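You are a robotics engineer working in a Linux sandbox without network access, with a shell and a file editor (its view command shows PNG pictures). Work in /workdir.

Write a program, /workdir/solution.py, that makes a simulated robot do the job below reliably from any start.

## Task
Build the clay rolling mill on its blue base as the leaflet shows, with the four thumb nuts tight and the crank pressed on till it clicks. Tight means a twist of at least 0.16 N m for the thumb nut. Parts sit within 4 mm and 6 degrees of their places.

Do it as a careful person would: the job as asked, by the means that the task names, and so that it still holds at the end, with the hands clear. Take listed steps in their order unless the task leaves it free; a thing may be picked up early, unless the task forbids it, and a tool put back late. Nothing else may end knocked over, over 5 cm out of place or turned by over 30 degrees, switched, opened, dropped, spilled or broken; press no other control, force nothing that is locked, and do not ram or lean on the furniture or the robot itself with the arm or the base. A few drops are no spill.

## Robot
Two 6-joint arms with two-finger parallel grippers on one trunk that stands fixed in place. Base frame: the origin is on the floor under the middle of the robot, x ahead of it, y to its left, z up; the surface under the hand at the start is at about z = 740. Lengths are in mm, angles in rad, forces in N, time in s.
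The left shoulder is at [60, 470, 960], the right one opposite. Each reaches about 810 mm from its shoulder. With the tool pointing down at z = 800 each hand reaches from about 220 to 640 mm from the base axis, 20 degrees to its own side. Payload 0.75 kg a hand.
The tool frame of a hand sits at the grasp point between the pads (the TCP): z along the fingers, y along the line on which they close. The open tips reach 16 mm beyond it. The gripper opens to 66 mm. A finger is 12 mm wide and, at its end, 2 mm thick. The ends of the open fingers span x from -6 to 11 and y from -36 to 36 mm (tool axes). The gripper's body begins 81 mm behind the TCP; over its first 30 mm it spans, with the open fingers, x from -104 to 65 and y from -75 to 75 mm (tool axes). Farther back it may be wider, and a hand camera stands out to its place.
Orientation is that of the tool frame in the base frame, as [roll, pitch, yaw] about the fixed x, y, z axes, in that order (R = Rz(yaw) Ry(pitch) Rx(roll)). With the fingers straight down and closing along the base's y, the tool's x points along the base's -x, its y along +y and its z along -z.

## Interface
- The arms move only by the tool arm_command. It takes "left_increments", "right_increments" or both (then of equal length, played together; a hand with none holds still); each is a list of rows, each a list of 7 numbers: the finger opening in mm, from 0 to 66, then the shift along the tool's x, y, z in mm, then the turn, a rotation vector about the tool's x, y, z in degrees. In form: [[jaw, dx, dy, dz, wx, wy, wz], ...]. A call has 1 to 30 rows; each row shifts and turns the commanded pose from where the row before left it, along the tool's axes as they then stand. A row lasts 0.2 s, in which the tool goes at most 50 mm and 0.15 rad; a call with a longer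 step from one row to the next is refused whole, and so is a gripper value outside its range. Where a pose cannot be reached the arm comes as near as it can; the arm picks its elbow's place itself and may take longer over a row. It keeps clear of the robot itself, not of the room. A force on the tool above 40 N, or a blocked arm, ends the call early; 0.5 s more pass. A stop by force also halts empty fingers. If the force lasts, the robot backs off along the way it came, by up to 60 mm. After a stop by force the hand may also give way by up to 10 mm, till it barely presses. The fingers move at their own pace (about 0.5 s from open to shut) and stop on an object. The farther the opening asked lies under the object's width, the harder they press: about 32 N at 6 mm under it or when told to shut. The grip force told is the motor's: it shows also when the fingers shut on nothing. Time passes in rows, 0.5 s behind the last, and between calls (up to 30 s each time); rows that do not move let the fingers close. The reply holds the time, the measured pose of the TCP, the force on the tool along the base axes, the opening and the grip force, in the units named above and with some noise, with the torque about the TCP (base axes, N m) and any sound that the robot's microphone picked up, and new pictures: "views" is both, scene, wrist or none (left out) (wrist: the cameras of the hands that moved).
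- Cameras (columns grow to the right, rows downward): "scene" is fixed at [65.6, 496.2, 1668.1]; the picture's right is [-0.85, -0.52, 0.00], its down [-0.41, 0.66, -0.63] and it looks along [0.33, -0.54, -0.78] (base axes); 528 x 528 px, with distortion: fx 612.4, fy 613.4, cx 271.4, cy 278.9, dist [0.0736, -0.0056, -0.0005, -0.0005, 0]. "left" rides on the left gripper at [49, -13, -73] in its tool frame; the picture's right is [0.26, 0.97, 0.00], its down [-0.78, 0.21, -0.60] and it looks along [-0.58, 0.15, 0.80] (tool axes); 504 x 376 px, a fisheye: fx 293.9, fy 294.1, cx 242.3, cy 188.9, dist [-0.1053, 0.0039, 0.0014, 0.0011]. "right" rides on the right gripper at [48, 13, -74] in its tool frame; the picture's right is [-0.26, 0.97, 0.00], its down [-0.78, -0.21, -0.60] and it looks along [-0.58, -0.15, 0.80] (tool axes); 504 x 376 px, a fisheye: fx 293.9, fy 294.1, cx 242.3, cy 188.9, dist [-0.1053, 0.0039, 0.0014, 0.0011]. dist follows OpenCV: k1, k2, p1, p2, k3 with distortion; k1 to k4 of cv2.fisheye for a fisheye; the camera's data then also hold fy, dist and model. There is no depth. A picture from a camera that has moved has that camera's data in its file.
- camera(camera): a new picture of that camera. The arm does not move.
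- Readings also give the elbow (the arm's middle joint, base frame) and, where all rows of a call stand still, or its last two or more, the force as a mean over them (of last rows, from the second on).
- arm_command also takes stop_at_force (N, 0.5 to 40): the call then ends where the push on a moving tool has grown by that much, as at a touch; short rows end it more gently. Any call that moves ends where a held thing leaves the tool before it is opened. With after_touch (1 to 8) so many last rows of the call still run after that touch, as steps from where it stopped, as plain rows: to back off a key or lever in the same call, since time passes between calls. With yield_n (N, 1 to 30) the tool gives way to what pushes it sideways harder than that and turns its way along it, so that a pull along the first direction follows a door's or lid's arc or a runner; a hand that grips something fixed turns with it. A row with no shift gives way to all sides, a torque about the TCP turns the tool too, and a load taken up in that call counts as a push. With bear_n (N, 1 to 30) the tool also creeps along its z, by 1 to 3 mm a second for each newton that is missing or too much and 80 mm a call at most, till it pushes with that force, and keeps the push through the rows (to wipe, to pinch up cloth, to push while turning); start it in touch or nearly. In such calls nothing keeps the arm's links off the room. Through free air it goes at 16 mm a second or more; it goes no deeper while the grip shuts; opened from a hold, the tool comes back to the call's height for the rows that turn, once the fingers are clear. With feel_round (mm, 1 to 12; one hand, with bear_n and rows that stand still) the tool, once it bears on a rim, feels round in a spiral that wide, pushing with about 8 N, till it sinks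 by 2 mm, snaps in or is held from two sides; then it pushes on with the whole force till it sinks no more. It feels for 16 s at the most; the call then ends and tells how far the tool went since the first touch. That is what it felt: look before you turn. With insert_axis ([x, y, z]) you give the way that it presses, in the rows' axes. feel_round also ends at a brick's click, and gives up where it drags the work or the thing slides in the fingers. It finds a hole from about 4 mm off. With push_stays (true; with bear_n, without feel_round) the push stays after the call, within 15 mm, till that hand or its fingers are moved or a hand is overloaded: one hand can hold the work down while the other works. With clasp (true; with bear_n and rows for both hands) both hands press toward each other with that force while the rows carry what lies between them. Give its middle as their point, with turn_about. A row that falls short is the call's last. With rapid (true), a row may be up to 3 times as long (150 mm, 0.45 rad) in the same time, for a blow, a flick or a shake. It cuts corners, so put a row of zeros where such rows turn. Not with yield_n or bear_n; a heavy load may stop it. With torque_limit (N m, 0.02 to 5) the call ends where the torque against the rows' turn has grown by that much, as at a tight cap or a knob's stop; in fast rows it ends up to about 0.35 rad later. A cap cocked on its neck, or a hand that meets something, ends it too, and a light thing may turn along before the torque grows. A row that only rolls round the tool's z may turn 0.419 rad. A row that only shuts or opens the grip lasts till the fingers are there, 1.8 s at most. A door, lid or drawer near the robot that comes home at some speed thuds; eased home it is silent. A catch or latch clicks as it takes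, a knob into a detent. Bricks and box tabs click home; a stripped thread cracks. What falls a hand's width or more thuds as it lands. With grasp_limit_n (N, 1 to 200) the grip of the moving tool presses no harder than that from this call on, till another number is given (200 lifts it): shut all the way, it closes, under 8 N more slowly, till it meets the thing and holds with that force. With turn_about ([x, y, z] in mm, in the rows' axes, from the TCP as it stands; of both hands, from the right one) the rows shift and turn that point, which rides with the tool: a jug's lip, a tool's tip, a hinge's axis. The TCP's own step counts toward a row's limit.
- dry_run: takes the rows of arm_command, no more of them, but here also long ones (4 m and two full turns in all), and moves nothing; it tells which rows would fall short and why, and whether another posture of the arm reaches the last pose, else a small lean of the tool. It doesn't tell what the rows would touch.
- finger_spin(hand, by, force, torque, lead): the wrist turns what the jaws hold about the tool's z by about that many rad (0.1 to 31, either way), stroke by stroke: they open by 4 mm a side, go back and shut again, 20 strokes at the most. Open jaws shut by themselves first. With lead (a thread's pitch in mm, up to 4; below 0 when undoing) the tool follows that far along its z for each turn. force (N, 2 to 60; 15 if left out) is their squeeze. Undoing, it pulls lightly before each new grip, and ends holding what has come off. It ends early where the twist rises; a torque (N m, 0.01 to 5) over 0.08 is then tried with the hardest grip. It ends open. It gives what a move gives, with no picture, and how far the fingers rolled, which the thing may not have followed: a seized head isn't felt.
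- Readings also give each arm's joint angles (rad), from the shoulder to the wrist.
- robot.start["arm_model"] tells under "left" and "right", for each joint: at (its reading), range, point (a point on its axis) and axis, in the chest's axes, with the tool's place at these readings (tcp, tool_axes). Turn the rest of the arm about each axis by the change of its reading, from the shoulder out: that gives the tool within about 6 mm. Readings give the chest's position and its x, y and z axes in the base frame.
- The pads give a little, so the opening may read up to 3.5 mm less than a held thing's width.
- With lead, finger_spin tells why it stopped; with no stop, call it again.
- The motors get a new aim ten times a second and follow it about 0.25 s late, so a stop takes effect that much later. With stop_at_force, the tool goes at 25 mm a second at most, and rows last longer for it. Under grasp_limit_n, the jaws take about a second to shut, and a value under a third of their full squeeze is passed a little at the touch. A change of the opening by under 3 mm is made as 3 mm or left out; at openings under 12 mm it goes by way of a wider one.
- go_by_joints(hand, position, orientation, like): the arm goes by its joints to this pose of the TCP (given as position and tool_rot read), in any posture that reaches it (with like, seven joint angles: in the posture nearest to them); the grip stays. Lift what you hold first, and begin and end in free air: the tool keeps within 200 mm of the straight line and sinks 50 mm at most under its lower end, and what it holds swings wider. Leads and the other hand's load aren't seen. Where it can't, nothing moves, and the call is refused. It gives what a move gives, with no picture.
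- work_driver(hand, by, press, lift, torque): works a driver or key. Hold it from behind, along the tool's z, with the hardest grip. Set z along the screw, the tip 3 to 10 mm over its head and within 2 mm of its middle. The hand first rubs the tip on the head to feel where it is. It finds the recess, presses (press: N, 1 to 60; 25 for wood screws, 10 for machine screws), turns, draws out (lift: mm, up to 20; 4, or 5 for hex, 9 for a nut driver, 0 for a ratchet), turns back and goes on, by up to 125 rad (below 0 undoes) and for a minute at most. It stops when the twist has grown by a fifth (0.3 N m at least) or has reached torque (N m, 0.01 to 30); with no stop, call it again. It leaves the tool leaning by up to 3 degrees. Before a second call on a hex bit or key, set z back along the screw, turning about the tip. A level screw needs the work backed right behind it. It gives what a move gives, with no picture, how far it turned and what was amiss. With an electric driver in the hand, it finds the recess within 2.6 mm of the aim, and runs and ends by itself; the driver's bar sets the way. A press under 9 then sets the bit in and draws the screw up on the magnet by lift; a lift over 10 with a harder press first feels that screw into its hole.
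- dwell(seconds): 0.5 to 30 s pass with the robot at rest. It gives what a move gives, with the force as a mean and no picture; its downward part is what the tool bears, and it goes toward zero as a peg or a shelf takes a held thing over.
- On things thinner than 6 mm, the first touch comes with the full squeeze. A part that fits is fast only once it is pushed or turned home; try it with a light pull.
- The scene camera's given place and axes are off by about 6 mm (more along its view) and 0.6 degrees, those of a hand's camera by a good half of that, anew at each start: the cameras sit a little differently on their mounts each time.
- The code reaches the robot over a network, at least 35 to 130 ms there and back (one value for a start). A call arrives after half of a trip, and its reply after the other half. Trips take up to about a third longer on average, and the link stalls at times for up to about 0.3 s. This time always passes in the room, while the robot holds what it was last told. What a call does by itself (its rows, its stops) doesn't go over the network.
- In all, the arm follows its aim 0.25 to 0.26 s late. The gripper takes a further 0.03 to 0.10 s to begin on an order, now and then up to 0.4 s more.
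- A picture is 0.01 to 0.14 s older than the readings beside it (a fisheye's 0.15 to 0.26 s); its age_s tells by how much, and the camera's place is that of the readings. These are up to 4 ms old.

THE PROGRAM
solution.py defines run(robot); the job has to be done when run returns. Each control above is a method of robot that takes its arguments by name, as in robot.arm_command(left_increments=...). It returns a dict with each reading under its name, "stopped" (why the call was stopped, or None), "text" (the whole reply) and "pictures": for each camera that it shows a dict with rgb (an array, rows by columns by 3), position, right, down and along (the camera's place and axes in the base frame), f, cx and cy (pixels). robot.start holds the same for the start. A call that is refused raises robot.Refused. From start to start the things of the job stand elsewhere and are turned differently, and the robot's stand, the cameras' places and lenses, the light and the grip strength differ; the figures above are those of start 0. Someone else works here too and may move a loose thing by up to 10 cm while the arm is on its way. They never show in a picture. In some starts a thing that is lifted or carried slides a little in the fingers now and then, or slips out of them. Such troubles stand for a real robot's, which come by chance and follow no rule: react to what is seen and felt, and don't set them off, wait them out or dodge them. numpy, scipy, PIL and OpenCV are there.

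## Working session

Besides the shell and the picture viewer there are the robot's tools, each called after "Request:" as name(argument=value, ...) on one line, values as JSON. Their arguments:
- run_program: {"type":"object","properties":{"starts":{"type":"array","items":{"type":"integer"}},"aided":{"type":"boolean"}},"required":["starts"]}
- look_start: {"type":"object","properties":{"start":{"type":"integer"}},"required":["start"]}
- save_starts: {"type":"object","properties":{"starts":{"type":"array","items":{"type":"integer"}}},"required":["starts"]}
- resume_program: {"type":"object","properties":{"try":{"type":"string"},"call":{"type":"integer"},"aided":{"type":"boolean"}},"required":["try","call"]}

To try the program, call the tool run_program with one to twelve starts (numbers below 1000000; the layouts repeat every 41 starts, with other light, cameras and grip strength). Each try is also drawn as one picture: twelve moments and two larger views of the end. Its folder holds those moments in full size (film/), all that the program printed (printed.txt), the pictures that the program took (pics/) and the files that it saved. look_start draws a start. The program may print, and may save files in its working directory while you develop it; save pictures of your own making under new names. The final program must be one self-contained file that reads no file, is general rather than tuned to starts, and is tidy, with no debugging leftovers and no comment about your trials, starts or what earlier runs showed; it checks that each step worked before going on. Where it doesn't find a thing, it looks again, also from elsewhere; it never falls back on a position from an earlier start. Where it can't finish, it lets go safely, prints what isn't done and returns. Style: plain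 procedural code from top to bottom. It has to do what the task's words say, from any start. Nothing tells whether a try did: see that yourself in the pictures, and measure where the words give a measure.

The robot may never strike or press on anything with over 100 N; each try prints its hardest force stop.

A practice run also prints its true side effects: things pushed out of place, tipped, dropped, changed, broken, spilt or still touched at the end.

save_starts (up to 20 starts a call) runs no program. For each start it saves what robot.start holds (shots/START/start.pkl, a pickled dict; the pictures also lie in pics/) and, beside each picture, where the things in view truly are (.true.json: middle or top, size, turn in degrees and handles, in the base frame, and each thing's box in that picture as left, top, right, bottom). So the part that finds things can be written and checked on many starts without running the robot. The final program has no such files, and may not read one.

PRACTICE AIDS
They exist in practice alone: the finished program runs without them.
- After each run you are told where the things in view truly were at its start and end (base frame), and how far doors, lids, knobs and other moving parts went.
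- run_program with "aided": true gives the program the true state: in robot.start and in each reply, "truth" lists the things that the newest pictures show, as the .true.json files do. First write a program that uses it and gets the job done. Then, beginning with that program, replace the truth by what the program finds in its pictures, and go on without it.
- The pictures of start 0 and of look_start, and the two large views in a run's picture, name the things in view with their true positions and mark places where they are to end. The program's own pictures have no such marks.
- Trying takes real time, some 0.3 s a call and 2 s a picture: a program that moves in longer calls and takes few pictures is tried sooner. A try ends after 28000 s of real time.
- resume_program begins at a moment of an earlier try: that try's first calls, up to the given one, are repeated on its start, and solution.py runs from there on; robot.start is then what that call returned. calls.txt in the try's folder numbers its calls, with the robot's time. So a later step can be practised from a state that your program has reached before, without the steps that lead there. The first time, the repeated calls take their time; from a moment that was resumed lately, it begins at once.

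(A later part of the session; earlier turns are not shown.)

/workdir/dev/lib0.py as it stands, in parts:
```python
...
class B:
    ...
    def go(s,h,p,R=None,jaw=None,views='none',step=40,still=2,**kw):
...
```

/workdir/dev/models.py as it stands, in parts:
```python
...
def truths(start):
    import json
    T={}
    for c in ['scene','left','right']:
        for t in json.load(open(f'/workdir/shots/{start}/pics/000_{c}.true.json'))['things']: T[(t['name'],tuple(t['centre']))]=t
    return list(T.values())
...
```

```bash
cd /workdir; cat dev/lib0.py dev/e5.py; cat dev/cam.py dev/edge.py dev/models.py
```

```text
import numpy as np, cv2, pickle
from scipy.spatial.transform import Rotation as Rot
def Rm(rpy): return Rot.from_euler('xyz',rpy).as_matrix()
def rv(v): return Rot.from_rotvec(v).as_matrix()
def Rz(a): return rv([0,0,np.radians(a)])
def Ry(a): return rv([0,np.radians(a),0])
def Rx(a): return rv([np.radians(a),0,0])
D=np.diag([-1.,1,-1])
def T(yaw,pitch,roll=0): return Rz(yaw)@Ry(-pitch)@D@Rz(roll)
def rows_to(p0,R0,p1,R1,jaw,step=40,ang=0.13):
    r=Rot.from_matrix(R0.T@R1).as_rotvec()
    n=int(max(1,np.ceil(np.linalg.norm(p1-p0)/step),np.ceil(np.linalg.norm(r)/ang)))
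    rows=[];R=R0
    for i in range(n):
        rows.append([jaw,*(R.T@(p1-p0)/n),*np.degrees(r/n)])
        R=R@rv(r/n)
    return [[float(x) for x in r] for r in rows]
SH={'left':np.array([60,470,960.]),'right':np.array([60,-470,960.])}
class B:
    def __init__(s,robot):
        s.robot=robot; st=robot.start; s.log=[]
        s.C={h:(np.array(st[h+'_position']),Rm(st[h+'_tool_rot'])) for h in ['left','right']}
        s.jaw={'left':66,'right':66}; s.r=st
    def go(s,h,p,R=None,jaw=None,views='none',step=40,still=2,**kw):
        p=np.array(p,float)
        if R is None: R=s.C[h][1]
        if jaw is None: jaw=s.jaw[h]
        s.jaw[h]=jaw
        reach=np.linalg.norm(p-200*R[:,2]-SH[h])
        if reach>600: print('REACH',reach)
        rows=rows_to(*s.C[h],p,R,jaw,step)+[[jaw,0,0,0,0,0,0]]*still
        while rows:
            r=s.robot.arm_command(**{h+'_increments':rows[:30]},views=views if len(rows)<=30 else 'none',**kw); rows=rows[30:]
            if r['stopped']: break
        s.C[h]=(p,R); s.r=r
        print(len(s.log)+1,h,'cmd',p.round(1),'got',r[h+'_position'],np.round(np.degrees(Rot.from_matrix(Rm(r[h+'_tool_rot'])@R.T).as_rotvec()),2),r[h+'_contact_force'],r[h+'_finger_gap'],r['stopped'],r['clock'],'reach',round(reach))
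        s.log.append(r)
        return r
    def save(s): pickle.dump([s.robot.start]+s.log,open('log.pkl','wb'))
def run(robot):
    import sys;sys.stdout=open('out.txt','w')
    b=B(robot); go=b.go;h='right'
    go('left',[300,380,1000],D)
    R=T(30,20)
    go(h,[375,-72,900],R,jaw=0)
    go(h,[378,-72,790],R)
    go(h,[378,-72,756],R,step=10)
    go(h,[465,-62,756],R,step=5,views='both')
    go(h,[420,-72,756],R,step=10)
    go(h,[380,-100,950],R,views='both')
    sys.stdout.flush()
import numpy as np, cv2, json
def loadpic(path):
    d=json.load(open(path.replace('.png','.json')))
    d={k:(np.array(v,float) if isinstance(v,list) else v) for k,v in d.items()}
    d['rgb']=cv2.imread(path)[:,:,::-1].copy()
    return d
def camR(p):
    R=np.array([p['right'],p['down'],p['along']]).T
    u,s,vt=np.linalg.svd(R); return u@vt
def proj_c(p,X):
    X=np.atleast_2d(X)
    if p['model']=='fisheye':
        r=np.hypot(X[:,0],X[:,1])+1e-12; th=np.arctan2(r,X[:,2]); k=p['dist']; t2=th*th
        td=th*(1+t2*(k[0]+t2*(k[1]+t2*(k[2]+t2*k[3]))))
        return np.c_[p['cx']+p['f']*td*X[:,0]/r,p['cy']+p['fy']*td*X[:,1]/r]
    x=X[:,0]/X[:,2];y=X[:,1]/X[:,2];k1,k2,p1,p2,k3=p['dist'];r2=x*x+y*y
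    g=1+r2*(k1+r2*(k2+r2*k3))
    return np.c_[p['cx']+p['f']*(x*g+2*p1*x*y+p2*(r2+2*x*x)),p['cy']+p['fy']*(y*g+p1*(r2+2*y*y)+2*p2*x*y)]
def proj(p,X): return proj_c(p,(np.atleast_2d(X)-p['position'])@camR(p))
def rays_c(p,uv):
    uv=np.atleast_2d(np.array(uv,float)); K=np.array([[p['f'],0,p['cx']],[0,p['fy'],p['cy']],[0,0,1]])
    if p['model']=='fisheye':
        x=(uv[:,0]-p['cx'])/p['f'];y=(uv[:,1]-p['cy'])/p['fy'];td=np.hypot(x,y)+1e-12;k=p['dist']
        t=np.linspace(0,1.5,600);t2=t*t
        th=np.interp(td,t*(1+t2*(k[0]+t2*(k[1]+t2*(k[2]+t2*k[3])))),t)
        return np.c_[np.sin(th)*x/td,np.sin(th)*y/td,np.cos(th)]
    n=cv2.undistortPoints(uv[:,None],K,p['dist'])[:,0]; v=np.c_[n,np.ones(len(n))]
    return v/np.linalg.norm(v,axis=1)[:,None]
def rays(p,uv): return rays_c(p,uv)@camR(p).T
def onz(p,uv,z):
    d=rays(p,uv); return p['position']+d*((z-p['position'][2])/d[:,2])[:,None]
def tri(obs):
    A=np.zeros((3,3));b=np.zeros(3)
    for p,uv in obs:
        d=rays(p,uv)[0];M=np.eye(3)-np.outer(d,d);A+=M;b+=M@p['position']
    return np.linalg.solve(A,b)
import numpy as np, cv2
from scipy.spatial.transform import Rotation as Rot
from scipy.ndimage import map_coordinates
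from cam import *
def rv(v): return Rot.from_rotvec(v).as_matrix()
def pose(R=np.eye(3),p=(0,0,0)):
    T=np.eye(4);T[:3,:3]=R;T[:3,3]=p;return T
def inv(T): return pose(T[:3,:3].T,-T[:3,:3].T@T[:3,3])
def ap(T,P): return np.asarray(P,float)@T[:3,:3].T+T[:3,3]
def ex(v): return pose(rv(v[3:]),v[:3])
def lg(T): return np.r_[T[:3,3],Rot.from_matrix(T[:3,:3]).as_rotvec()]
def campose(p): return pose(camR(p),p['position'])
def Rz(a): return rv([0,0,np.radians(a)])
X,Y,Z=np.eye(3)
def box(x,y,z): return ('box',np.array([x[0],y[0],z[0]],float),np.array([x[1],y[1],z[1]],float))
def rod(a,b,r): return ('rod',np.array(a,float),np.array(b,float),r)
def ring(c,n,r): return ('ring',np.array(c,float),np.array(n,float),r)
def line(a,b): return ('line',np.array(a,float),np.array(b,float))
def perp(n):
    u=np.cross(n,X if abs(n[0])<.8 else Y);u/=np.linalg.norm(u);return u,np.cross(n,u)
def run_of(a,b,step):
    n=max(2,int(round(np.linalg.norm(b-a)/step)));t=(np.arange(n)+.5)/n
    return a+t[:,None]*(b-a),np.tile((b-a)/np.linalg.norm(b-a),(n,1))
def outline(shape,eye,step=3.):
    P=[];Tn=[];I=[]
    def add(k,p,t): P.append(p);Tn.append(t);I.append(np.full(len(p),k))
    for k,s in enumerate(shape):
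        if s[0]=='line': add(k,*run_of(s[1],s[2],step))
        elif s[0]=='box':
            c=np.array([s[1],s[2]])
            for ax in range(3):
                i,j=(ax+1)%3,(ax+2)%3
                for u in (0,1):
                    for v in (0,1):
                        a=c[0].copy();a[i]=c[u,i];a[j]=c[v,j];b=a.copy();b[ax]=c[1,ax]
                        add(k,*run_of(a,b,step))
        else:
            if s[0]=='ring': cs=[s[1]];n=s[2]
            else:
                cs=[s[1],s[2]];n=(s[2]-s[1])/np.linalg.norm(s[2]-s[1])
                e=eye-s[1];e=e-n*(e@n);d=np.linalg.norm(e);e/=d
                if d>s[3]*1.05:
                    for sg in (-1,1):
                        o=s[3]*(e*s[3]/d+sg*np.cross(n,e)*np.sqrt(1-(s[3]/d)**2))
                        add(k,*run_of(s[1]+o,s[2]+o,step))
            u,v=perp(n);m=max(12,int(6.28*s[3]/step));a=np.arange(m)[:,None]*2*np.pi/m
            for c in cs: add(k,c+s[3]*(np.cos(a)*u+np.sin(a)*v),np.cos(a)*v-np.sin(a)*u)
    return np.vstack(P),np.vstack(Tn),np.concatenate(I)
def hidden(shape,eye,P,shrink=.15):
    d=P-eye;d[np.abs(d)<1e-9]=1e-9;h=np.zeros(len(P),bool)
    for s in shape:
        if s[0]=='box':
            t0=(s[1]+shrink-eye)/d;t1=(s[2]-shrink-eye)/d
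            lo=np.minimum(t0,t1).max(1);hi=np.maximum(t0,t1).min(1)
        elif s[0]=='rod':
            L=np.linalg.norm(s[2]-s[1]);n=(s[2]-s[1])/L;e=eye-s[1];en=e@n;dn=d@n+1e-9
            ep=e-en*n;dp=d-dn[:,None]*n;a=(dp*dp).sum(1)+1e-9;b=dp@ep;q=b*b-a*(ep@ep-(s[3]-shrink)**2)
            w=np.sqrt(np.maximum(q,0));t0=(shrink-en)/dn;t1=(L-shrink-en)/dn
            lo=np.maximum((-b-w)/a,np.minimum(t0,t1));hi=np.where(q>0,np.minimum((-b+w)/a,np.maximum(t0,t1)),-1)
        else: continue
        h|=(lo<hi)&(lo<1)&(hi>0)
    return h
def prep(p):
    im=cv2.GaussianBlur(p['rgb'].astype(np.float32),(0,0),.7)
    g=np.sqrt(im+8)*16
    p['e']=np.dstack([g.mean(2),1.3*(g[...,0]-g[...,1]),1.1*(g[...,2]-.5*(g[...,0]+g[...,1]))])
    H,W=im.shape[:2];v,u=np.mgrid[:H,:W]
    p['free']=(u>2)&(v>2)&(u<W-3)&(v<H-3)
    if p['model']=='fisheye': p['free']&=np.hypot(u-p['cx'],v-p['cy'])<262
    return p
def pick(img,uv): return cv2.remap(img,uv[...,0].astype(np.float32),uv[...,1].astype(np.float32),cv2.INTER_LINEAR,borderMode=cv2.BORDER_REPLICATE)
def isfree(p,uv):
    H,W=p['free'].shape
    return p['free'][np.clip(np.round(uv[:,1]).astype(int),0,H-1),np.clip(np.round(uv[:,0]).astype(int),0,W-1)]
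def find_edges(p,uv,nrm,reach):
    st=.5 if reach<8 else 1.
    s=np.arange(-reach-2*st,reach+2.01*st,st);tg=nrm[:,::-1]*[1,-1]
    prof=sum(pick(p['e'],uv[:,None]+s[None,:,None]*nrm[:,None]+k*tg[:,None]) for k in (-1.5,0,1.5))/3
    g=np.linalg.norm(prof[:,2:]-prof[:,:-2],axis=2)/(2*st);s=s[1:-1]
    pk=(g[:,1:-1]>=g[:,2:])&(g[:,1:-1]>=g[:,:-2])
    sc=np.sqrt(g[:,1:-1])*pk*np.exp(-.5*(s[1:-1]/(.8*reach))**2)
    i=sc.argmax(1)+1;k=np.arange(len(uv));a,b,c=g[k,i-1],g[k,i],g[k,i+1]
    off=s[i]+st*np.clip(.5*(a-c)/np.minimum(a-2*b+c,-1e-6),-.5,.5)
    return off,np.clip((b-1.2)/4,0,1)*(sc.max(1)>0)
def visible_edges(p,shape,T,others=(),step=3.):
    """T: thing -> camera"""
    eye=inv(T)[:3,3];P,Tn,I=outline(shape,eye,step);C=ap(T,P)
    uv=proj_c(p,C);ok=(C[:,2]>10)&isfree(p,uv)&~hidden(shape,eye,P)
    for sh,To in others:
        Ti=inv(To);ok&=~hidden(sh,Ti[:3,3],ap(Ti,C))
    t=proj_c(p,ap(T,P+.2*Tn))-uv;t/=np.linalg.norm(t,axis=1)[:,None]+1e-12
    return P,uv,t[:,::-1]*[1,-1],ok,I
def draw(p,items,sc=2,im=None):
    if im is None: im=cv2.resize((255*(p['rgb'][:,:,::-1]/255.)**.75).astype(np.uint8),None,fx=sc,fy=sc,interpolation=cv2.INTER_CUBIC)
    for k,(sh,T) in enumerate(items):
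        P,uv,n,ok,I=visible_edges(p,sh,T,items[:k]+items[k+1:])
        for q in uv[ok]: cv2.circle(im,tuple(np.round(((q+.5)*sc-.5)*4).astype(int)),3,(255,0,255),-1,cv2.LINE_AA,2)
    return im
FINGER=[[(9.5,-.5,17.5),(-2,-.5,17.5),(9.5,2.5,17.5),(-28,6,-56),(-28,24,-56),(19,0,-38),(20.5,26,-38)],
        [(x,y,z) for y in (3.5,25.5) for x,z in ((19,-36),(24.5,-39.5),(27,-46),(26.5,-53),(24,-58),(23,-75),(-28,-75),(-28,-55))]]
def mask_fingers(p,M,gap):
    m=np.zeros(p['free'].shape,np.uint8);Mi=inv(M)
    for sg in(-1,1):
        for pts in FINGER:
            q=(np.array(pts,float)+[0,gap/2,0])*[1,sg,1]
            for i in range(len(q)):
                for j in range(i):
                    for k in range(j):
                        tri=np.vstack([np.linspace(q[a],q[b],6) for a,b in((i,j),(j,k),(k,i))])
                        cv2.fillPoly(m,[np.round(proj_c(p,ap(Mi,tri))).astype(np.int32)],1)
    p['free']&=cv2.dilate(m,np.ones((5,5),np.uint8))==0
    return p
def classes(p,grey=None):
    im=cv2.GaussianBlur(p['rgb'].astype(np.float32),(0,0),1.)+4
    if grey is None:
        px=im[p['free']];s=px.max(1)/px.min(1);m=(s<1.3)&(px[:,1]>50);grey=np.median(px[m],0)
    l=np.log(im/grey);u=l[...,0]-l[...,1];v=l[...,2]-l[...,1];b=l[...,1]
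    p['u'],p['v'],p['b']=u,v,b
    return {'rolling mill base':(u<-.12)&(v>.1),'spacer block':(u>.7)&(v>-.4),'cap block':(v<-.6)&(u<.45),'thumb nut':(v<-.6)&(u<.45),
      'drive roller':(u<-.2)&(v<-.15),'feed board':(u>.1)&(u<.35)&(v<-.22)&(v>-.6),'bearing block':(b<-.5)&(abs(u)<.1)&(abs(v)<.12),'idle roller':(b>.25)&(abs(u)<.1)&(abs(v)<.15)}
from edge import *
DIM=dict(hb=14,sx=27,sy=63,sr=4,st=108,px=44,pw=10.5,pl=29,hr=5,gr=5.5,bw=10,bl=39,
 rr=16,rl=52,jr=4.5,rz=22,fw=10,fl=28,fh=48,ft=56,fr=45,nr=13,nh=18,nb=4,
 ca=48,cr=10,ch=18,ct=8,cw=8,kr=11,cz=11,cb=5)
def shapes(d):
    g=type('o',(),d);S={}
    b=[box((-75,75),(-90,90),(0,g.hb))]
    for a in(-1,1):
        for c in (-1,1): b.append(rod((a*g.sx,c*g.sy,g.hb),(a*g.sx,c*g.sy,122),g.sr))
    for a in (-1,1):
        q=[(a*g.px+u*g.pw,v*g.pl,g.hb) for u,v in((-1,-1),(1,-1),(1,1),(-1,1))]
        b+=[line(q[i],q[i-1]) for i in range(4)]
    S['rolling mill base']=b
    for n,h in(('bearing block',30),('spacer block',37),('cap block',30)):
        S[n]=[box((-g.bl,g.bl),(-g.bw,g.bw),(0,h))]+[ring((a*g.sx,0,h),Z,g.hr) for a in(-1,1)]
    S['idle roller']=[rod((0,-g.rl,0),(0,g.rl,0),g.rr),rod((0,-78,0),(0,78,0),g.jr)]
    S['drive roller']=[rod((0,-g.rl,0),(0,g.rl,0),g.rr),rod((0,-98,0),(0,78,0),g.jr)]
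    S['feed board']=[box((-g.fl,g.fl),(-g.fw,g.fw),(0,g.fh)),box((-52,52),(-26,26),(g.fh,g.ft)),box((-52,-g.fr),(-26,26),(g.ft,70)),box((g.fr,52),(-26,26),(g.ft,70))]
    S['thumb nut']=[rod((0,0,0),(0,0,g.nh),g.nr),ring((0,0,g.nh),Z,g.nb)]
    return S
def truth_pose(t):
    n=t['name'];c=np.array(t['centre']);y=t['yaw']
    if 'roller' in n:
        R=Rz(y+180)
        return pose(R,c+(R@[0,10,0] if 'drive' in n else 0))
    c[2]=740
    return pose(Rz(y+90 if 'block' in n or 'base' in n else y),c)
def truths(start):
    import json
    T={}
    for c in ['scene','left','right']:
        for t in json.load(open(f'/workdir/shots/{start}/pics/000_{c}.true.json'))['things']: T[(t['name'],tuple(t['centre']))]=t
    return list(T.values())
def toolpose(r,h): return pose(Rot.from_euler('xyz',r[h+'_tool_rot']).as_matrix(),r[h+'_position'])
```

```bash
cd /workdir; ls runs/009_start8 runs/009_start8/*/; cat runs/009_start8/calls.txt; cat shots/8/pics/000_scene.true.json | python3 -c "
import json,sys
d=json.load(sys.stdin)
print(d.keys())
for t in d['things']: print(t)"; cat dev/kin2.py dev/e4.py
```

```text
runs/009_start8:
calls.txt
film
film.png
out.txt
pics
printed.txt
solution.py

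runs/009_start8/film/:
00_0s.png
01_0s.png
02_6s.png
03_6s.png
04_6s.png
05_10s.png
06_10s.png
07_14s.png
08_14s.png
09_14s.png
10_14s.png
11_14s.png

runs/009_start8/pics/:
000_left.json
000_left.png
000_right.json
000_right.png
000_scene.json
000_scene.png
006_right.json
006_right.png
006_scene.json
006_scene.png
008_right.json
008_right.png
008_scene.json
008_scene.png
1 2.6 s arm_command
2 4.6 s arm_command
3 6.2 s arm_command
4 7.9 s arm_command
5 9.5 s arm_command
6 11.5 s arm_command
7 13.7 s arm_command
dict_keys(['time_s', 'things'])
{'name': 'bearing block', 'centre': [355.0, 317.0, 755.0], 'size': [20.0, 78.0, 30.0], 'yaw': -61.0, 'tilt': 0, 'foot_top_z': [740.0, 770.0], 'box': [193, 461, 254, 498]}
{'name': 'bearing block', 'centre': [316.0, -414.0, 755.0], 'size': [20.0, 78.0, 30.0], 'yaw': 128.0, 'tilt': 0, 'foot_top_z': [740.0, 770.0], 'box': [337, 198, 369, 219]}
{'name': 'spacer block', 'centre': [401.0, 178.0, 758.0], 'size': [20.0, 78.0, 37.0], 'yaw': -175.0, 'tilt': 0, 'foot_top_z': [740.0, 777.0], 'box': [214, 363, 241, 419]}
{'name': 'spacer block', 'centre': [464.0, -310.0, 758.0], 'size': [20.0, 78.0, 37.0], 'yaw': -112.0, 'tilt': 0, 'foot_top_z': [740.0, 777.0], 'box': [262, 206, 295, 235]}
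{'name': 'cap block', 'centre': [321.0, 189.0, 755.0], 'size': [20.0, 78.0, 30.0], 'yaw': -21.0, 'tilt': 0, 'foot_top_z': [740.0, 770.0], 'box': [254, 384, 296, 436]}
{'name': 'cap block', 'centre': [345.0, -494.0, 755.0], 'size': [20.0, 78.0, 30.0], 'yaw': 63.0, 'tilt': 0, 'foot_top_z': [740.0, 770.0], 'box': [331, 185, 362, 201]}
{'name': 'idle roller', 'centre': [466.0, 160.0, 762.0], 'size': [32.0, 32.0, 156.0], 'yaw': -175.0, 'tilt': 90, 'foot_top_z': [745.0, 779.0], 'box': [173, 335, 213, 412]}
{'name': 'drive roller', 'centre': [537.0, 156.0, 762.0], 'size': [32.0, 32.0, 176.0], 'yaw': -176.0, 'tilt': 90, 'foot_top_z': [745.0, 779.0], 'box': [129, 322, 176, 404]}
{'name': 'feed board', 'centre': [579.0, -230.0, 775.0], 'size': [104.0, 52.0, 70.0], 'yaw': 125.0, 'tilt': 0, 'foot_top_z': [740.0, 810.0], 'box': [199, 197, 234, 245]}
{'name': 'feed board', 'centre': [506.0, -417.0, 775.0], 'size': [104.0, 52.0, 70.0], 'yaw': -48.0, 'tilt': 0, 'foot_top_z': [740.0, 810.0], 'box': [255, 164, 294, 207]}
{'name': 'thumb nut', 'centre': [360.0, -33.0, 749.0], 'size': [26.0, 26.0, 18.0], 'yaw': -107.0, 'tilt': 0, 'foot_top_z': [740.0, 758.0], 'box': [283, 304, 297, 318]}
{'name': 'thumb nut', 'centre': [294.0, -102.0, 749.0], 'size': [26.0, 26.0, 18.0], 'yaw': -101.0, 'tilt': 0, 'foot_top_z': [740.0, 758.0], 'box': [326, 288, 339, 302]}
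{'name': 'thumb nut', 'centre': [450.0, -179.0, 749.0], 'size': [26.0, 26.0, 18.0], 'yaw': 99.0, 'tilt': 0, 'foot_top_z': [740.0, 758.0], 'box': [263, 251, 273, 264]}
{'name': 'thumb nut', 'centre': [354.0, -120.0, 749.0], 'size': [26.0, 26.0, 18.0], 'yaw': -120.0, 'tilt': 0, 'foot_top_z': [740.0, 758.0], 'box': [298, 276, 312, 291]}
{'name': 'hand crank', 'centre': [338.0, -320.0, 751.0], 'size': [67.0, 22.0, 54.0], 'yaw': -34.0, 'tilt': 90, 'foot_top_z': [740.0, 762.0], 'box': [320, 221, 343, 244]}
{'name': 'rolling mill base', 'centre': [470.0, -50.0, 803.0], 'size': [180.0, 150.0, 126.0], 'yaw': -90.0, 'tilt': 0, 'foot_top_z': [740.0, 866.0], 'box': [181, 222, 287, 338]}
from models import *
import pickle
np.set_printoptions(suppress=True,linewidth=170)
K=pickle.load(open('kin.pkl','rb'))
J6=[0,1,3,4,5,6]
def chain(am,q):
    T=pose(p=(0,0,960));ax=[];pt=[]
    for j in J6:
        a=np.array(am['axis'][j]);a=a/np.linalg.norm(a);c=np.array(am['point'][j]);ax.append(T[:3,:3]@a);pt.append(ap(T,c))
        R=rv(a*(q[j]-am['at'][j]));T=T@pose(R,c-R@c)
    return np.array(ax),np.array(pt),T@pose(np.array(am['tool_axes']).T,am['tcp'])
def feats(am,r,h,Tr,mode):
    ax,pt,T=chain(am,r[h+'_joint angles']);p=Tr[:3,3]
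    J=np.array([np.r_[np.cross(a,p-c),a] for a,c in zip(ax,pt)]).T
    # gravity torque with point masses
    ms=[(.8,(pt[1]+pt[2])/2,1),(.7,(pt[2]+pt[4])/2,2),(.9,ap(Tr,[0,0,-110]),5)]
    tau=np.array([sum(m*9.81e-3*np.cross(x-pt[j],-Z)@ax[j] for m,x,k in ms if k>=j) for j in range(6)])
    F=[J[:,j]*np.pi/180 for j in range(6)];sd=[3]*6
    if 'g' in mode: F+=[J[:,j]*tau[j]*np.pi/180 for j in (1,2,3,4)];sd+=[1,1,3,3]
    if 'b' in mode: F+=[np.r_[e,0,0,0] for e in np.eye(3)];sd+=[5]*3
    if 'B' in mode: F+=[np.r_[np.cross(e,p-pt[1]),e]*np.pi/180 for e in (X,Y)];sd+=[1]*2
    if 't' in mode: F+=[np.r_[Tr[:3,i],0,0,0] for i in range(3)];sd+=[3]*3
    if 'T' in mode: F+=[np.r_[0,0,0,Tr[:3,i]]*np.pi/180 for i in range(2)];sd+=[1]*2
    if 'l' in mode: F+=[np.r_[(pt[2]-pt[1])/306,0,0,0],np.r_[(pt[4]-pt[2])/300,0,0,0]];sd+=[3]*2
    if 's' in mode: F+=[J[:,j]*np.tanh(tau[j]/.05)*np.pi/180 for j in (3,4)];sd+=[1,1]
    return np.array(F).T,np.array(sd,float),lg(inv(T)@Tr),tau
if __name__=='__main__':
  for mode in ['','g','gb','gt','gtT','gbBtTl','gtTs']:
    print('mode',mode)
    for st in (4,8,17):
        d=pickle.load(open(f'/workdir/shots/{st}/start.pkl','rb'))
        for h in('left','right'):
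            vs=[v for v in K if v['st']==st and v['h']==h and v['med']<.37 and v['n']>200]
            Fs=[feats(d['arm_model'][h],v['r'],h,v['Tr'],mode) for v in vs]
            E=np.array([np.r_[v['Tt'][:3,3]-v['Tr'][:3,3],Rot.from_matrix(v['Tt'][:3,:3]@v['Tr'][:3,:3].T).as_rotvec()] for v in vs])
            w=np.array([1,1,1,300,300,300])/.5
            A=np.vstack([f[0]*w[:,None] for f in Fs]+[np.diag(1/Fs[0][1])]);x=np.linalg.lstsq(A,np.r_[(E*w).ravel(),np.zeros(len(Fs[0][1]))],rcond=None)[0]
            R=E-np.array([f[0]@x for f in Fs])
            print(' ',st,h[0],len(vs),(np.sqrt((R**2).mean(0))*[1,1,1,57.3,57.3,57.3]).round(2),x.round(1) if mode in('g','gt','gtT') else '')
  print(np.abs([f[2] for f in Fs]).max(0))
J6=[0,1,3,4,5,6]
def chain(am,q):
    T=np.eye(4);T[2,3]=960;ax=[];pt=[]
    for k,j in enumerate(J6):
        a=np.array(am['axis'][j]);a=a/np.linalg.norm(a);c=np.array(am['point'][j]);ax.append(T[:3,:3]@a);pt.append(T[:3,:3]@c+T[:3,3])
        R=rv(a*(q[k]-am['at'][j]));S=np.eye(4);S[:3,:3]=R;S[:3,3]=c-R@c;T=T@S
    u,s,vt=np.linalg.svd(np.array(am['tool_axes']).T)
    return np.array(ax),np.array(pt),T[:3,:3]@np.array(am['tcp'])+T[:3,3],T[:3,:3]@u@vt
def ik(am,q,p,R):
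    q=np.array(q,float)
    for i in range(20):
        ax,pt,p0,R0=chain(am,q);J=np.array([np.r_[np.cross(a,p0-c),a] for a,c in zip(ax,pt)]).T
        q+=np.linalg.solve(J,np.r_[p-p0,Rot.from_matrix(R@R0.T).as_rotvec()])
    return q
def run(robot):
    import sys;sys.stdout=open('out.txt','w')
    b=B(robot); go=b.go;h='left';am=robot.start['arm_model'][h];out=[]
    go('right',[300,-380,1000],D)
    for p0,R0 in (([400,100,920],T(-30,5)),([350,300,850],T(0,0)),([520,80,920],T(-10,28))):
        r=go(h,p0,R0);q0=ik(am,np.array(r[h+'_joint angles'])[J6],np.array(p0,float),R0)
        for k,a in enumerate([0,.5,1,1.5,2,2.5,3,2.5,2,1.5,1,.5,0,-.5,-1,-1.5,-2,-2.5,-2,-1.5,-1,-.5,0,.5,1,1,1,1,1]):
            q=q0+np.radians(a)*np.array([.6,1,-1,1,1,1]);_,_,p,R=chain(am,q)
            r=go(h,p,R,still=1)
            out.append((q,np.array(r[h+'_joint angles'])[J6],r['clock']))
    pickle.dump(out,open('fr.pkl','wb'));sys.stdout.flush()
```

View /workdir/runs/009_start8/film.png

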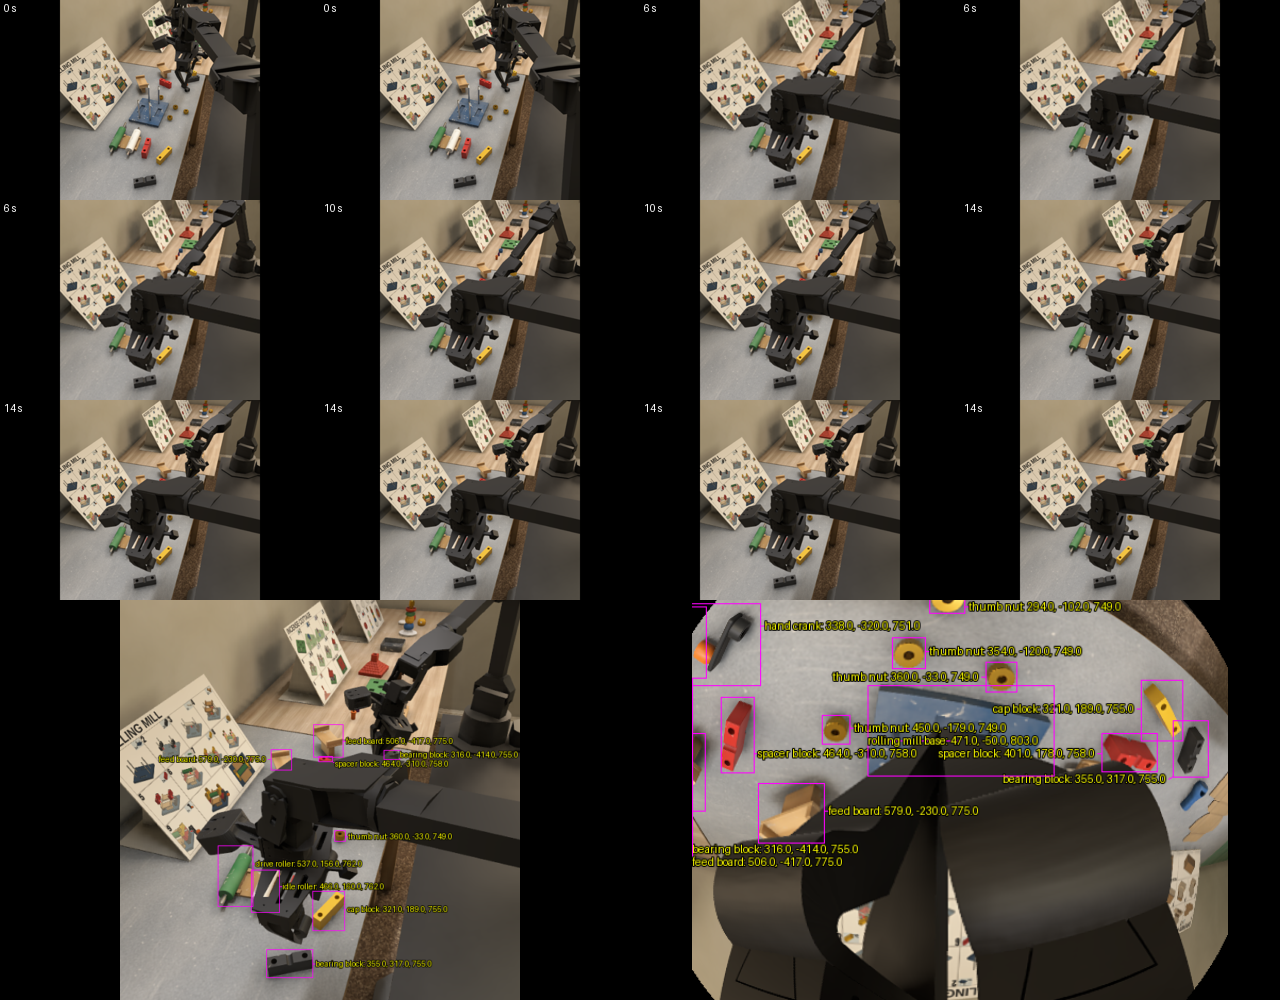

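```bash
cd /workdir/dev; cat > lay.py <<'E'
from models import *
for s in range(40):
    T=truths(s);b=[t for t in T if 'base' in t['name']][0];c=np.array(b['centre'][:2])
    near=[(t['name'][:5],tuple((np.array(t['centre'][:2])-c).astype(int).tolist())) for t in T if t is not b and abs(t['centre'][1]-c[1])<135]
    d=[min(np.hypot(c[0]+a-60,c[1]+e-sg*470) for sg in(-1,1)) for a in(-27,27) for e in(-66.5,66.5)]
    print(s,c,len(T),np.round(d).astype(int),near)
E
python3 lay.py
```

```text
0 [470.  50.] 16 [594 521 630 562] [('beari', (-178, 89)), ('cap b', (-133, -105)), ('thumb', (-117, 51))]
1 [520.   0.] 16 [592 592 632 632] [('beari', (-144, 93)), ('beari', (132, -79)), ('cap b', (-164, -81)), ('thumb', (-127, 28)), ('thumb', (-86, -122))]
2 [470.  50.] 16 [594 521 630 562] [('thumb', (-176, 110)), ('thumb', (-119, 32)), ('thumb', (158, 34))]
3 [470.  50.] 16 [594 521 630 562] [('cap b', (143, -100)), ('thumb', (-160, -81)), ('thumb', (-70, -132))]
4 [470.  50.] 16 [594 521 630 562] [('cap b', (-142, -87)), ('cap b', (-142, 124)), ('thumb', (-84, -125)), ('thumb', (120, -92))]
5 [520.   0.] 16 [592 592 632 632] [('thumb', (-108, -46)), ('thumb', (-151, 24)), ('thumb', (-176, 85))]
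6 [470.  50.] 16 [594 521 630 562] [('thumb', (152, 17)), ('thumb', (-172, -40)), ('thumb', (162, 90))]
7 [470. 150.] 16 [544 459 583 505] [('thumb', (-144, 41)), ('thumb', (129, -56)), ('thumb', (116, 107)), ('thumb', (-170, -39))]
8 [470. -50.] 16 [521 594 562 630] [('thumb', (-110, 17)), ('thumb', (-176, -52)), ('thumb', (-20, -129)), ('thumb', (-116, -70))]
9 [470. -50.] 16 [521 594 562 630] [('cap b', (-130, 69)), ('thumb', (114, 57)), ('thumb', (-133, -29)), ('thumb', (-159, -133))]
10 [470.  50.] 16 [594 521 630 562] [('thumb', (-122, -64)), ('thumb', (-140, -116)), ('thumb', (118, 109))]
11 [470.  50.] 16 [594 521 630 562] [('space', (116, 56)), ('thumb', (-118, -62)), ('thumb', (-118, 99)), ('thumb', (-167, 52))]
12 [470.  50.] 16 [594 521 630 562] [('space', (-142, 64)), ('thumb', (-147, 116))]Traceback (most recent call last):
  File "/workdir/dev/lay.py", line 3, in <module>
    T=truths(s);b=[t for t in T if 'base' in t['name']][0];c=np.array(b['centre'][:2])
                  ~~~~~~~~~~~~~~~~~~~~~~~~~~~~~~~~~~~~~^^^
IndexError: list index out of range
```

```bash
cd /workdir/dev; sed -i "s/T=truths(s);b=\[t for t in T if 'base' in t\['name'\]\]\[0\];/T=truths(s);b=[t for t in T if 'base' in t['name']]\n    if not b: print(s,'nobase');continue\n    b=b[0];/" lay.py; python3 lay.py | tail -27 | sed "s/[(']//g; s/)//g"
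```

```text
13 nobase
14 [470. -50.] 16 [521 594 562 630] [beari, -164, -73, cap b, 120, -128, thumb, -120, 34, thumb, 56, -124]
15 nobase
16 [470.  50.] 16 [594 521 630 562] [beari, -157, 50, thumb, -180, -22, thumb, 93, -129]
17 [470.  50.] 16 [594 521 630 562] [thumb, 142, -51, thumb, -120, -65]
18 [470.  50.] 16 [594 521 630 562] [beari, -143, 60, thumb, -2, -126, thumb, -171, -111, thumb, 159, -21]
19 [470.  50.] 16 [594 521 630 562] [beari, 135, 97, beari, -143, -132, thumb, -117, 20, thumb, -159, -42]
20 [470.  50.] 16 [594 521 630 562] [thumb, 127, 0, thumb, 110, 109]
21 [470. 150.] 16 [544 459 583 505] [beari, -156, 103, cap b, 3, -124, feed , 140, -82, thumb, 151, 99, thumb, 141, 33]
22 [470.   0.] 16 [556 556 595 595] [thumb, 143, 64, thumb, -183, -64]
23 [470.  50.] 16 [594 521 630 562] [space, -185, 98, thumb, -144, -62, thumb, -162, 15]
24 nobase
25 [470.  50.] 16 [594 521 630 562] [beari, -169, 103, cap b, -41, -121, thumb, -179, 20, thumb, -116, 11]
26 [520.  50.] 16 [627 559 665 602] [beari, -130, -111, space, -159, 40, thumb, -151, -31]
27 [470.  50.] 16 [594 521 630 562] [thumb, 136, -112, thumb, -139, -75, thumb, -16, -128]
28 [520.   0.] 16 [592 592 632 632] [space, -137, -15, thumb, -23, -133, thumb, -151, 82]
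29 [470.  50.] 16 [594 521 630 562] [beari, -149, 90, thumb, -178, -40]
30 nobase
31 [470. -50.] 16 [521 594 562 630] [cap b, -132, -117, thumb, -155, 61]
32 [ 470. -100.] 16 [489 581 532 618] [beari, 120, -73, cap b, -153, -82, thumb, 137, 36]
33 [520. -50.] 16 [559 627 602 665] [beari, -135, 7, thumb, 131, -35, thumb, -170, 83]
34 [470. -50.] 16 [521 594 562 630] [thumb, -119, 63, thumb, -130, 1, thumb, -176, -90]
35 [420. 100.] 16 [549 451 583 492] [beari, 145, -21, space, -142, -69, thumb, -86, -131]
36 [470.  50.] 16 [594 521 630 562] [beari, 144, 7, thumb, -164, 64]
37 [470.  50.] 16 [594 521 630 562] [thumb, -116, 58, thumb, -172, 110]
38 [520.   0.] 16 [592 592 632 632] [cap b, -140, 94, thumb, -120, -33, thumb, 126, -53]
39 nobase
```

```bash
cd /workdir; cat > dev/e6.py <<'E'
def run(robot):
    import sys;sys.stdout=open('out.txt','w')
    b=B(robot); go=b.go
    go('left',[300,380,1000],D)
    h='right';R=T(25,45)
    go(h,[400,-37,900],R,jaw=60)
    go(h,[410,-32,800],R)
    go(h,[447,-15,790],R,step=10,views='wrist')
    go(h,[447,-15,790],R,jaw=0,views='wrist')
    for x in range(437,340,-10):
        r=go(h,[x,-15,790],R,step=3)
        if r['stopped']: break
    r=go(h,b.C[h][0],R,jaw=50,views='both')
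    go(h,b.C[h][0]+[-40,-20,120],R)
    go(h,[300,-300,1000],R,views='both')
    sys.stdout.flush()
E
cat dev/lib0.py dev/e6.py > solution.py
```

```text
(no output)
```

Request:
run_program(starts=[20])

```text
start 20: the program ran to its end; ended at 35 s after 18 calls; force stops 0; side effects: none; picture: runs/010_start20/film.png
truly, at the start (base frame, mm): bearing block middle [380.0, -94.0, 755.0], turned -37.0 degrees; bearing block middle [298.0, -93.0, 755.0], turned 169.0 degrees; spacer block middle [581.0, 361.0, 758.0], turned -6.0 degrees; spacer block middle [383.0, -222.0, 758.0], turned -112.0 degrees; cap block middle [375.0, 248.0, 755.0], turned 8.0 degrees; cap block middle [319.0, -350.0, 755.0], turned 3.0 degrees; idle roller middle [445.0, 267.0, 762.0], turned 176.0 degrees; drive roller middle [514.0, 251.0, 762.0], turned 175.0 degrees; feed board middle [472.0, -134.0, 775.0], turned 98.0 degrees; feed board middle [506.0, -292.0, 775.0], turned -127.0 degrees; thumb nut middle [597.0, 50.0, 749.0], turned 159.0 degrees; thumb nut middle [316.0, 315.0, 749.0], turned -76.0 degrees; thumb nut middle [589.0, -171.0, 749.0], turned 52.0 degrees; thumb nut middle [580.0, 159.0, 749.0], turned -44.0 degrees; hand crank middle [396.0, -305.0, 751.0], turned -29.0 degrees; rolling mill base middle [470.0, 50.0, 803.0], turned -90.0 degrees
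truly, at the end (base frame, mm): bearing block middle [377.0, -97.0, 755.0], turned -33.0 degrees; bearing block middle [298.0, -93.0, 755.0], turned 169.0 degrees; spacer block middle [581.0, 361.0, 758.0], turned -6.0 degrees; spacer block middle [383.0, -222.0, 758.0], turned -112.0 degrees; cap block middle [375.0, 248.0, 755.0], turned 8.0 degrees; cap block middle [319.0, -350.0, 755.0], turned 3.0 degrees; idle roller middle [445.0, 267.0, 762.0], turned 176.0 degrees; drive roller middle [514.0, 251.0, 762.0], turned 175.0 degrees; feed board middle [472.0, -134.0, 775.0], turned 98.0 degrees; feed board middle [506.0, -292.0, 775.0], turned -127.0 degrees; thumb nut middle [597.0, 50.0, 749.0], turned 159.0 degrees; thumb nut middle [316.0, 315.0, 749.0], turned -76.0 degrees; thumb nut middle [589.0, -171.0, 749.0], turned 52.0 degrees; thumb nut middle [580.0, 159.0, 749.0], turned -44.0 degrees; hand crank middle [396.0, -305.0, 751.0], turned -29.0 degrees; roller rest middle [479.0, 264.0, 746.0], turned -95.0 degrees
```

```bash
cd /workdir; cat runs/010_start20/out.txt
```

```text
1 left cmd [ 300.  380. 1000.] got [300.3, 379.5, 997.3] [-0.32  0.63  0.09] [12.7, -5.7, 3.8] 65.9 None 2.6 reach 351
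2 right cmd [400. -37. 900.] got [400.8, -36.6, 906.6] [ 0.43 -0.6  -0.35] [0.8, 1.4, 5.7] 59.9 None 5.0 reach 437
3 right cmd [410. -32. 800.] got [409.1, -34.3, 801.7] [-0.25 -0.28 -0.16] [-7.6, -10.4, 6.5] 59.9 None 6.6 reach 439
4 right cmd [447. -15. 790.] got [445.2, -16.3, 791.6] [-0.17 -0.18 -0.21] [-9.4, -12.4, 6.4] 59.9 None 8.6 reach 473
5 right cmd [447. -15. 790.] got [448.9, -19.0, 791.7] [-0.55 -0.23 -0.58] [-7.5, -15.3, 6.1] 6.5 None 10.2 reach 473
6 right cmd [437. -15. 790.] got [449.4, -18.9, 792.1] [-0.18 -0.63 -0.93] [14.6, 9.6, 0.9] 5.4 None 12.0 reach 468
7 right cmd [427. -15. 790.] got [444.4, -20.1, 792.0] [-0.2  -1.07 -1.31] [23.5, 17.0, 0.5] 5.4 None 13.8 reach 463
8 right cmd [417. -15. 790.] got [435.9, -22.0, 792.1] [-0.28 -0.99 -1.58] [22.5, 15.2, 0.7] 5.4 None 15.6 reach 458
9 right cmd [407. -15. 790.] got [427.6, -22.8, 791.9] [-0.38 -1.16 -1.74] [21.9, 14.2, 1.0] 5.4 None 17.4 reach 453
10 right cmd [397. -15. 790.] got [419.4, -23.7, 791.7] [-0.38 -1.35 -1.94] [22.1, 15.3, -0.7] 5.4 None 19.2 reach 448
11 right cmd [387. -15. 790.] got [409.8, -24.1, 792.0] [-0.32 -1.19 -1.93] [22.0, 12.4, -0.1] 5.4 None 21.1 reach 443
12 right cmd [377. -15. 790.] got [399.9, -24.1, 791.7] [-0.41 -1.29 -2.05] [21.8, 14.9, -1.6] 5.4 None 22.8 reach 439
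13 right cmd [367. -15. 790.] got [392.0, -24.1, 791.7] [-0.31 -1.31 -2.26] [22.8, 14.0, 0.3] 5.4 None 24.6 reach 435
14 right cmd [357. -15. 790.] got [381.4, -23.7, 791.7] [-0.46 -1.38 -2.19] [23.3, 12.7, 0.1] 5.4 None 26.4 reach 431
15 right cmd [347. -15. 790.] got [371.5, -22.8, 791.8] [-0.46 -1.38 -2.14] [24.0, 14.2, 1.3] 5.4 None 28.2 reach 427
16 right cmd [347. -15. 790.] got [371.3, -23.0, 791.5] [-0.23 -1.21 -2.54] [0.7, 1.3, -0.3] 49.7 None 30.5 reach 427
17 right cmd [307. -35. 910.] got [310.0, -31.9, 900.0] [-1.    0.06 -0.17] [5.3, 14.6, -6.6] 49.7 None 32.3 reach 404
18 right cmd [ 300. -300. 1000.] got [299.5, -295.1, 999.0] [ 0.1  -0.06 -0.04] [7.4, 10.1, 2.8] 49.7 None 34.7 reach 240
```

View /workdir/runs/010_start20/film.png

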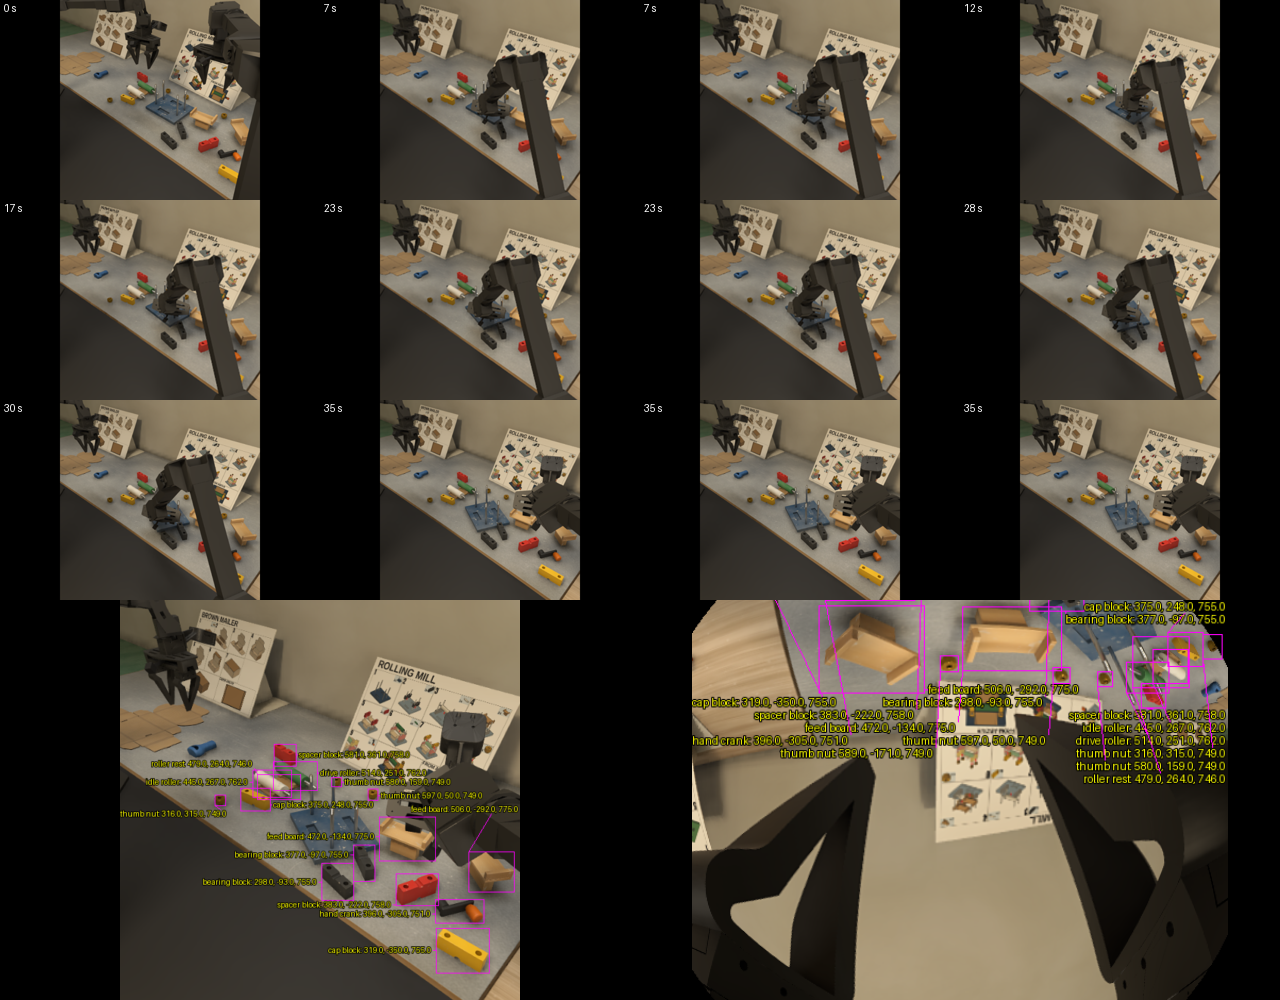

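```bash
cd /workdir; ls runs/010_start20/pics; cat runs/010_start20/printed.txt | tail -5
```

```text
000_left.json
000_left.png
000_right.json
000_right.png
000_scene.json
000_scene.png
005_right.json
005_right.png
006_right.json
006_right.png
021_right.json
021_right.png
021_scene.json
021_scene.png
023_right.json
023_right.png
023_scene.json
023_scene.png
```

```bash
cd /workdir; cat > dev/e6.py <<'E'
def run(robot):
    import sys;sys.stdout=open('out.txt','w')
    b=B(robot); go=b.go
    go('left',[300,380,1000],D)
    h='right';R=T(25,45)
    go(h,[400,-37,900],R,jaw=60)
    go(h,[410,-32,800],R)
    go(h,[447,-15,790],R,step=10)
    go(h,[447,-15,790],R,jaw=0)
    r=go(h,[295,40,790],R,step=5)
    r=go(h,b.r['right_position'],R,jaw=50,views='both')
    go(h,b.C[h][0]+[-30,-20,130],R)
    go(h,[300,-150,1000],D,views='both')
    sys.stdout.flush()
E
cat dev/lib0.py dev/e6.py > solution.py
```

```text
(no output)
```

Request:
run_program(starts=[20])

```text
start 20: the program ran to its end; ended at 22 s after 9 calls; force stops 1, the hardest at 40 N; side effects: none; picture: runs/011_start20/film.png
truly, at the start (base frame, mm): bearing block middle [380.0, -94.0, 755.0], turned -37.0 degrees; bearing block middle [298.0, -93.0, 755.0], turned 169.0 degrees; spacer block middle [581.0, 361.0, 758.0], turned -6.0 degrees; spacer block middle [383.0, -222.0, 758.0], turned -112.0 degrees; cap block middle [375.0, 248.0, 755.0], turned 8.0 degrees; cap block middle [319.0, -350.0, 755.0], turned 3.0 degrees; idle roller middle [445.0, 267.0, 762.0], turned 176.0 degrees; drive roller middle [514.0, 251.0, 762.0], turned 175.0 degrees; feed board middle [472.0, -134.0, 775.0], turned 98.0 degrees; feed board middle [506.0, -292.0, 775.0], turned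 -127.0 degrees; thumb nut middle [597.0, 50.0, 749.0], turned 159.0 degrees; thumb nut middle [316.0, 315.0, 749.0], turned -76.0 degrees; thumb nut middle [589.0, -171.0, 749.0], turned 52.0 degrees; thumb nut middle [580.0, 159.0, 749.0], turned -44.0 degrees; hand crank middle [396.0, -305.0, 751.0], turned -29.0 degrees; rolling mill base middle [470.0, 50.0, 803.0], turned -90.0 degrees
truly, at the end (base frame, mm): bearing block middle [367.0, -174.0, 755.0], turned -80.0 degrees; bearing block middle [295.0, -95.0, 755.0], turned 175.0 degrees; spacer block middle [581.0, 361.0, 758.0], turned -6.0 degrees; spacer block middle [383.0, -222.0, 758.0], turned -112.0 degrees; cap block middle [375.0, 248.0, 755.0], turned 8.0 degrees; cap block middle [319.0, -350.0, 755.0], turned 3.0 degrees; idle roller middle [445.0, 267.0, 762.0], turned 176.0 degrees; drive roller middle [514.0, 251.0, 762.0], turned 175.0 degrees; feed board middle [470.0, -178.0, 775.0], turned 120.0 degrees; feed board middle [506.0, -292.0, 775.0], turned -127.0 degrees; thumb nut middle [597.0, 50.0, 749.0], turned 159.0 degrees; thumb nut middle [316.0, 315.0, 749.0], turned -76.0 degrees; thumb nut middle [589.0, -171.0, 749.0], turned 52.0 degrees; thumb nut middle [580.0, 159.0, 749.0], turned -44.0 degrees; hand crank middle [396.0, -305.0, 751.0], turned -29.0 degrees; rolling mill base middle [388.0, -69.0, 803.0], turned -80.0 degrees
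```

```bash
cd /workdir; cat runs/011_start20/out.txt
```

```text
1 left cmd [ 300.  380. 1000.] got [299.8, 379.6, 997.0] [-0.32  0.63 -0.02] [12.7, -5.7, 3.8] 65.9 None 2.6 reach 351
2 right cmd [400. -37. 900.] got [401.4, -36.5, 907.1] [ 0.53 -0.61 -0.56] [1.4, 2.7, 5.9] 59.9 None 5.0 reach 437
3 right cmd [410. -32. 800.] got [409.6, -34.8, 802.0] [-0.42 -0.11 -0.24] [-7.9, -11.6, 6.5] 59.9 None 6.6 reach 439
4 right cmd [447. -15. 790.] got [445.1, -16.2, 792.2] [-0.35 -0.07 -0.28] [-8.9, -11.6, 6.6] 59.9 None 8.6 reach 473
5 right cmd [447. -15. 790.] got [449.7, -19.1, 792.0] [-0.3  -0.18 -0.73] [-5.2, -10.6, 3.9] 5.7 None 10.2 reach 473
6 right cmd [295.  40. 790.] got [383.7, -7.2, 790.7] [-1.22 -1.34 -7.54] [-2.7, 1.4, 2.0] 5.4 stopped in row 30 (right hand): the arm was blocked; the commanded pose is now the measured one 16.6 reach 464
7 right cmd [383.7  -7.2 790.7] got [445.6, -47.1, 786.8] [-0.73 -0.1  -4.99] [-6.5, 15.3, -4.9] 52.1 None 18.2 reach 449
8 right cmd [353.7 -27.2 920.7] got [439.4, -66.6, 821.6] [-3.15  0.61 -6.34] [-5.6, -8.6, 4.4] 50.5 stopped in row 4 (right hand): the force on the tool passed its limit at 40 N (the readings are from after the stop); the commanded pose is now the measured one 19.5 reach 430
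9 right cmd [ 300. -150. 1000.] got [372.4, -180.1, 892.0] [-4.56  2.25 -6.08] [-0.6, -0.3, -8.8] 50.5 None 21.9 reach 466
```

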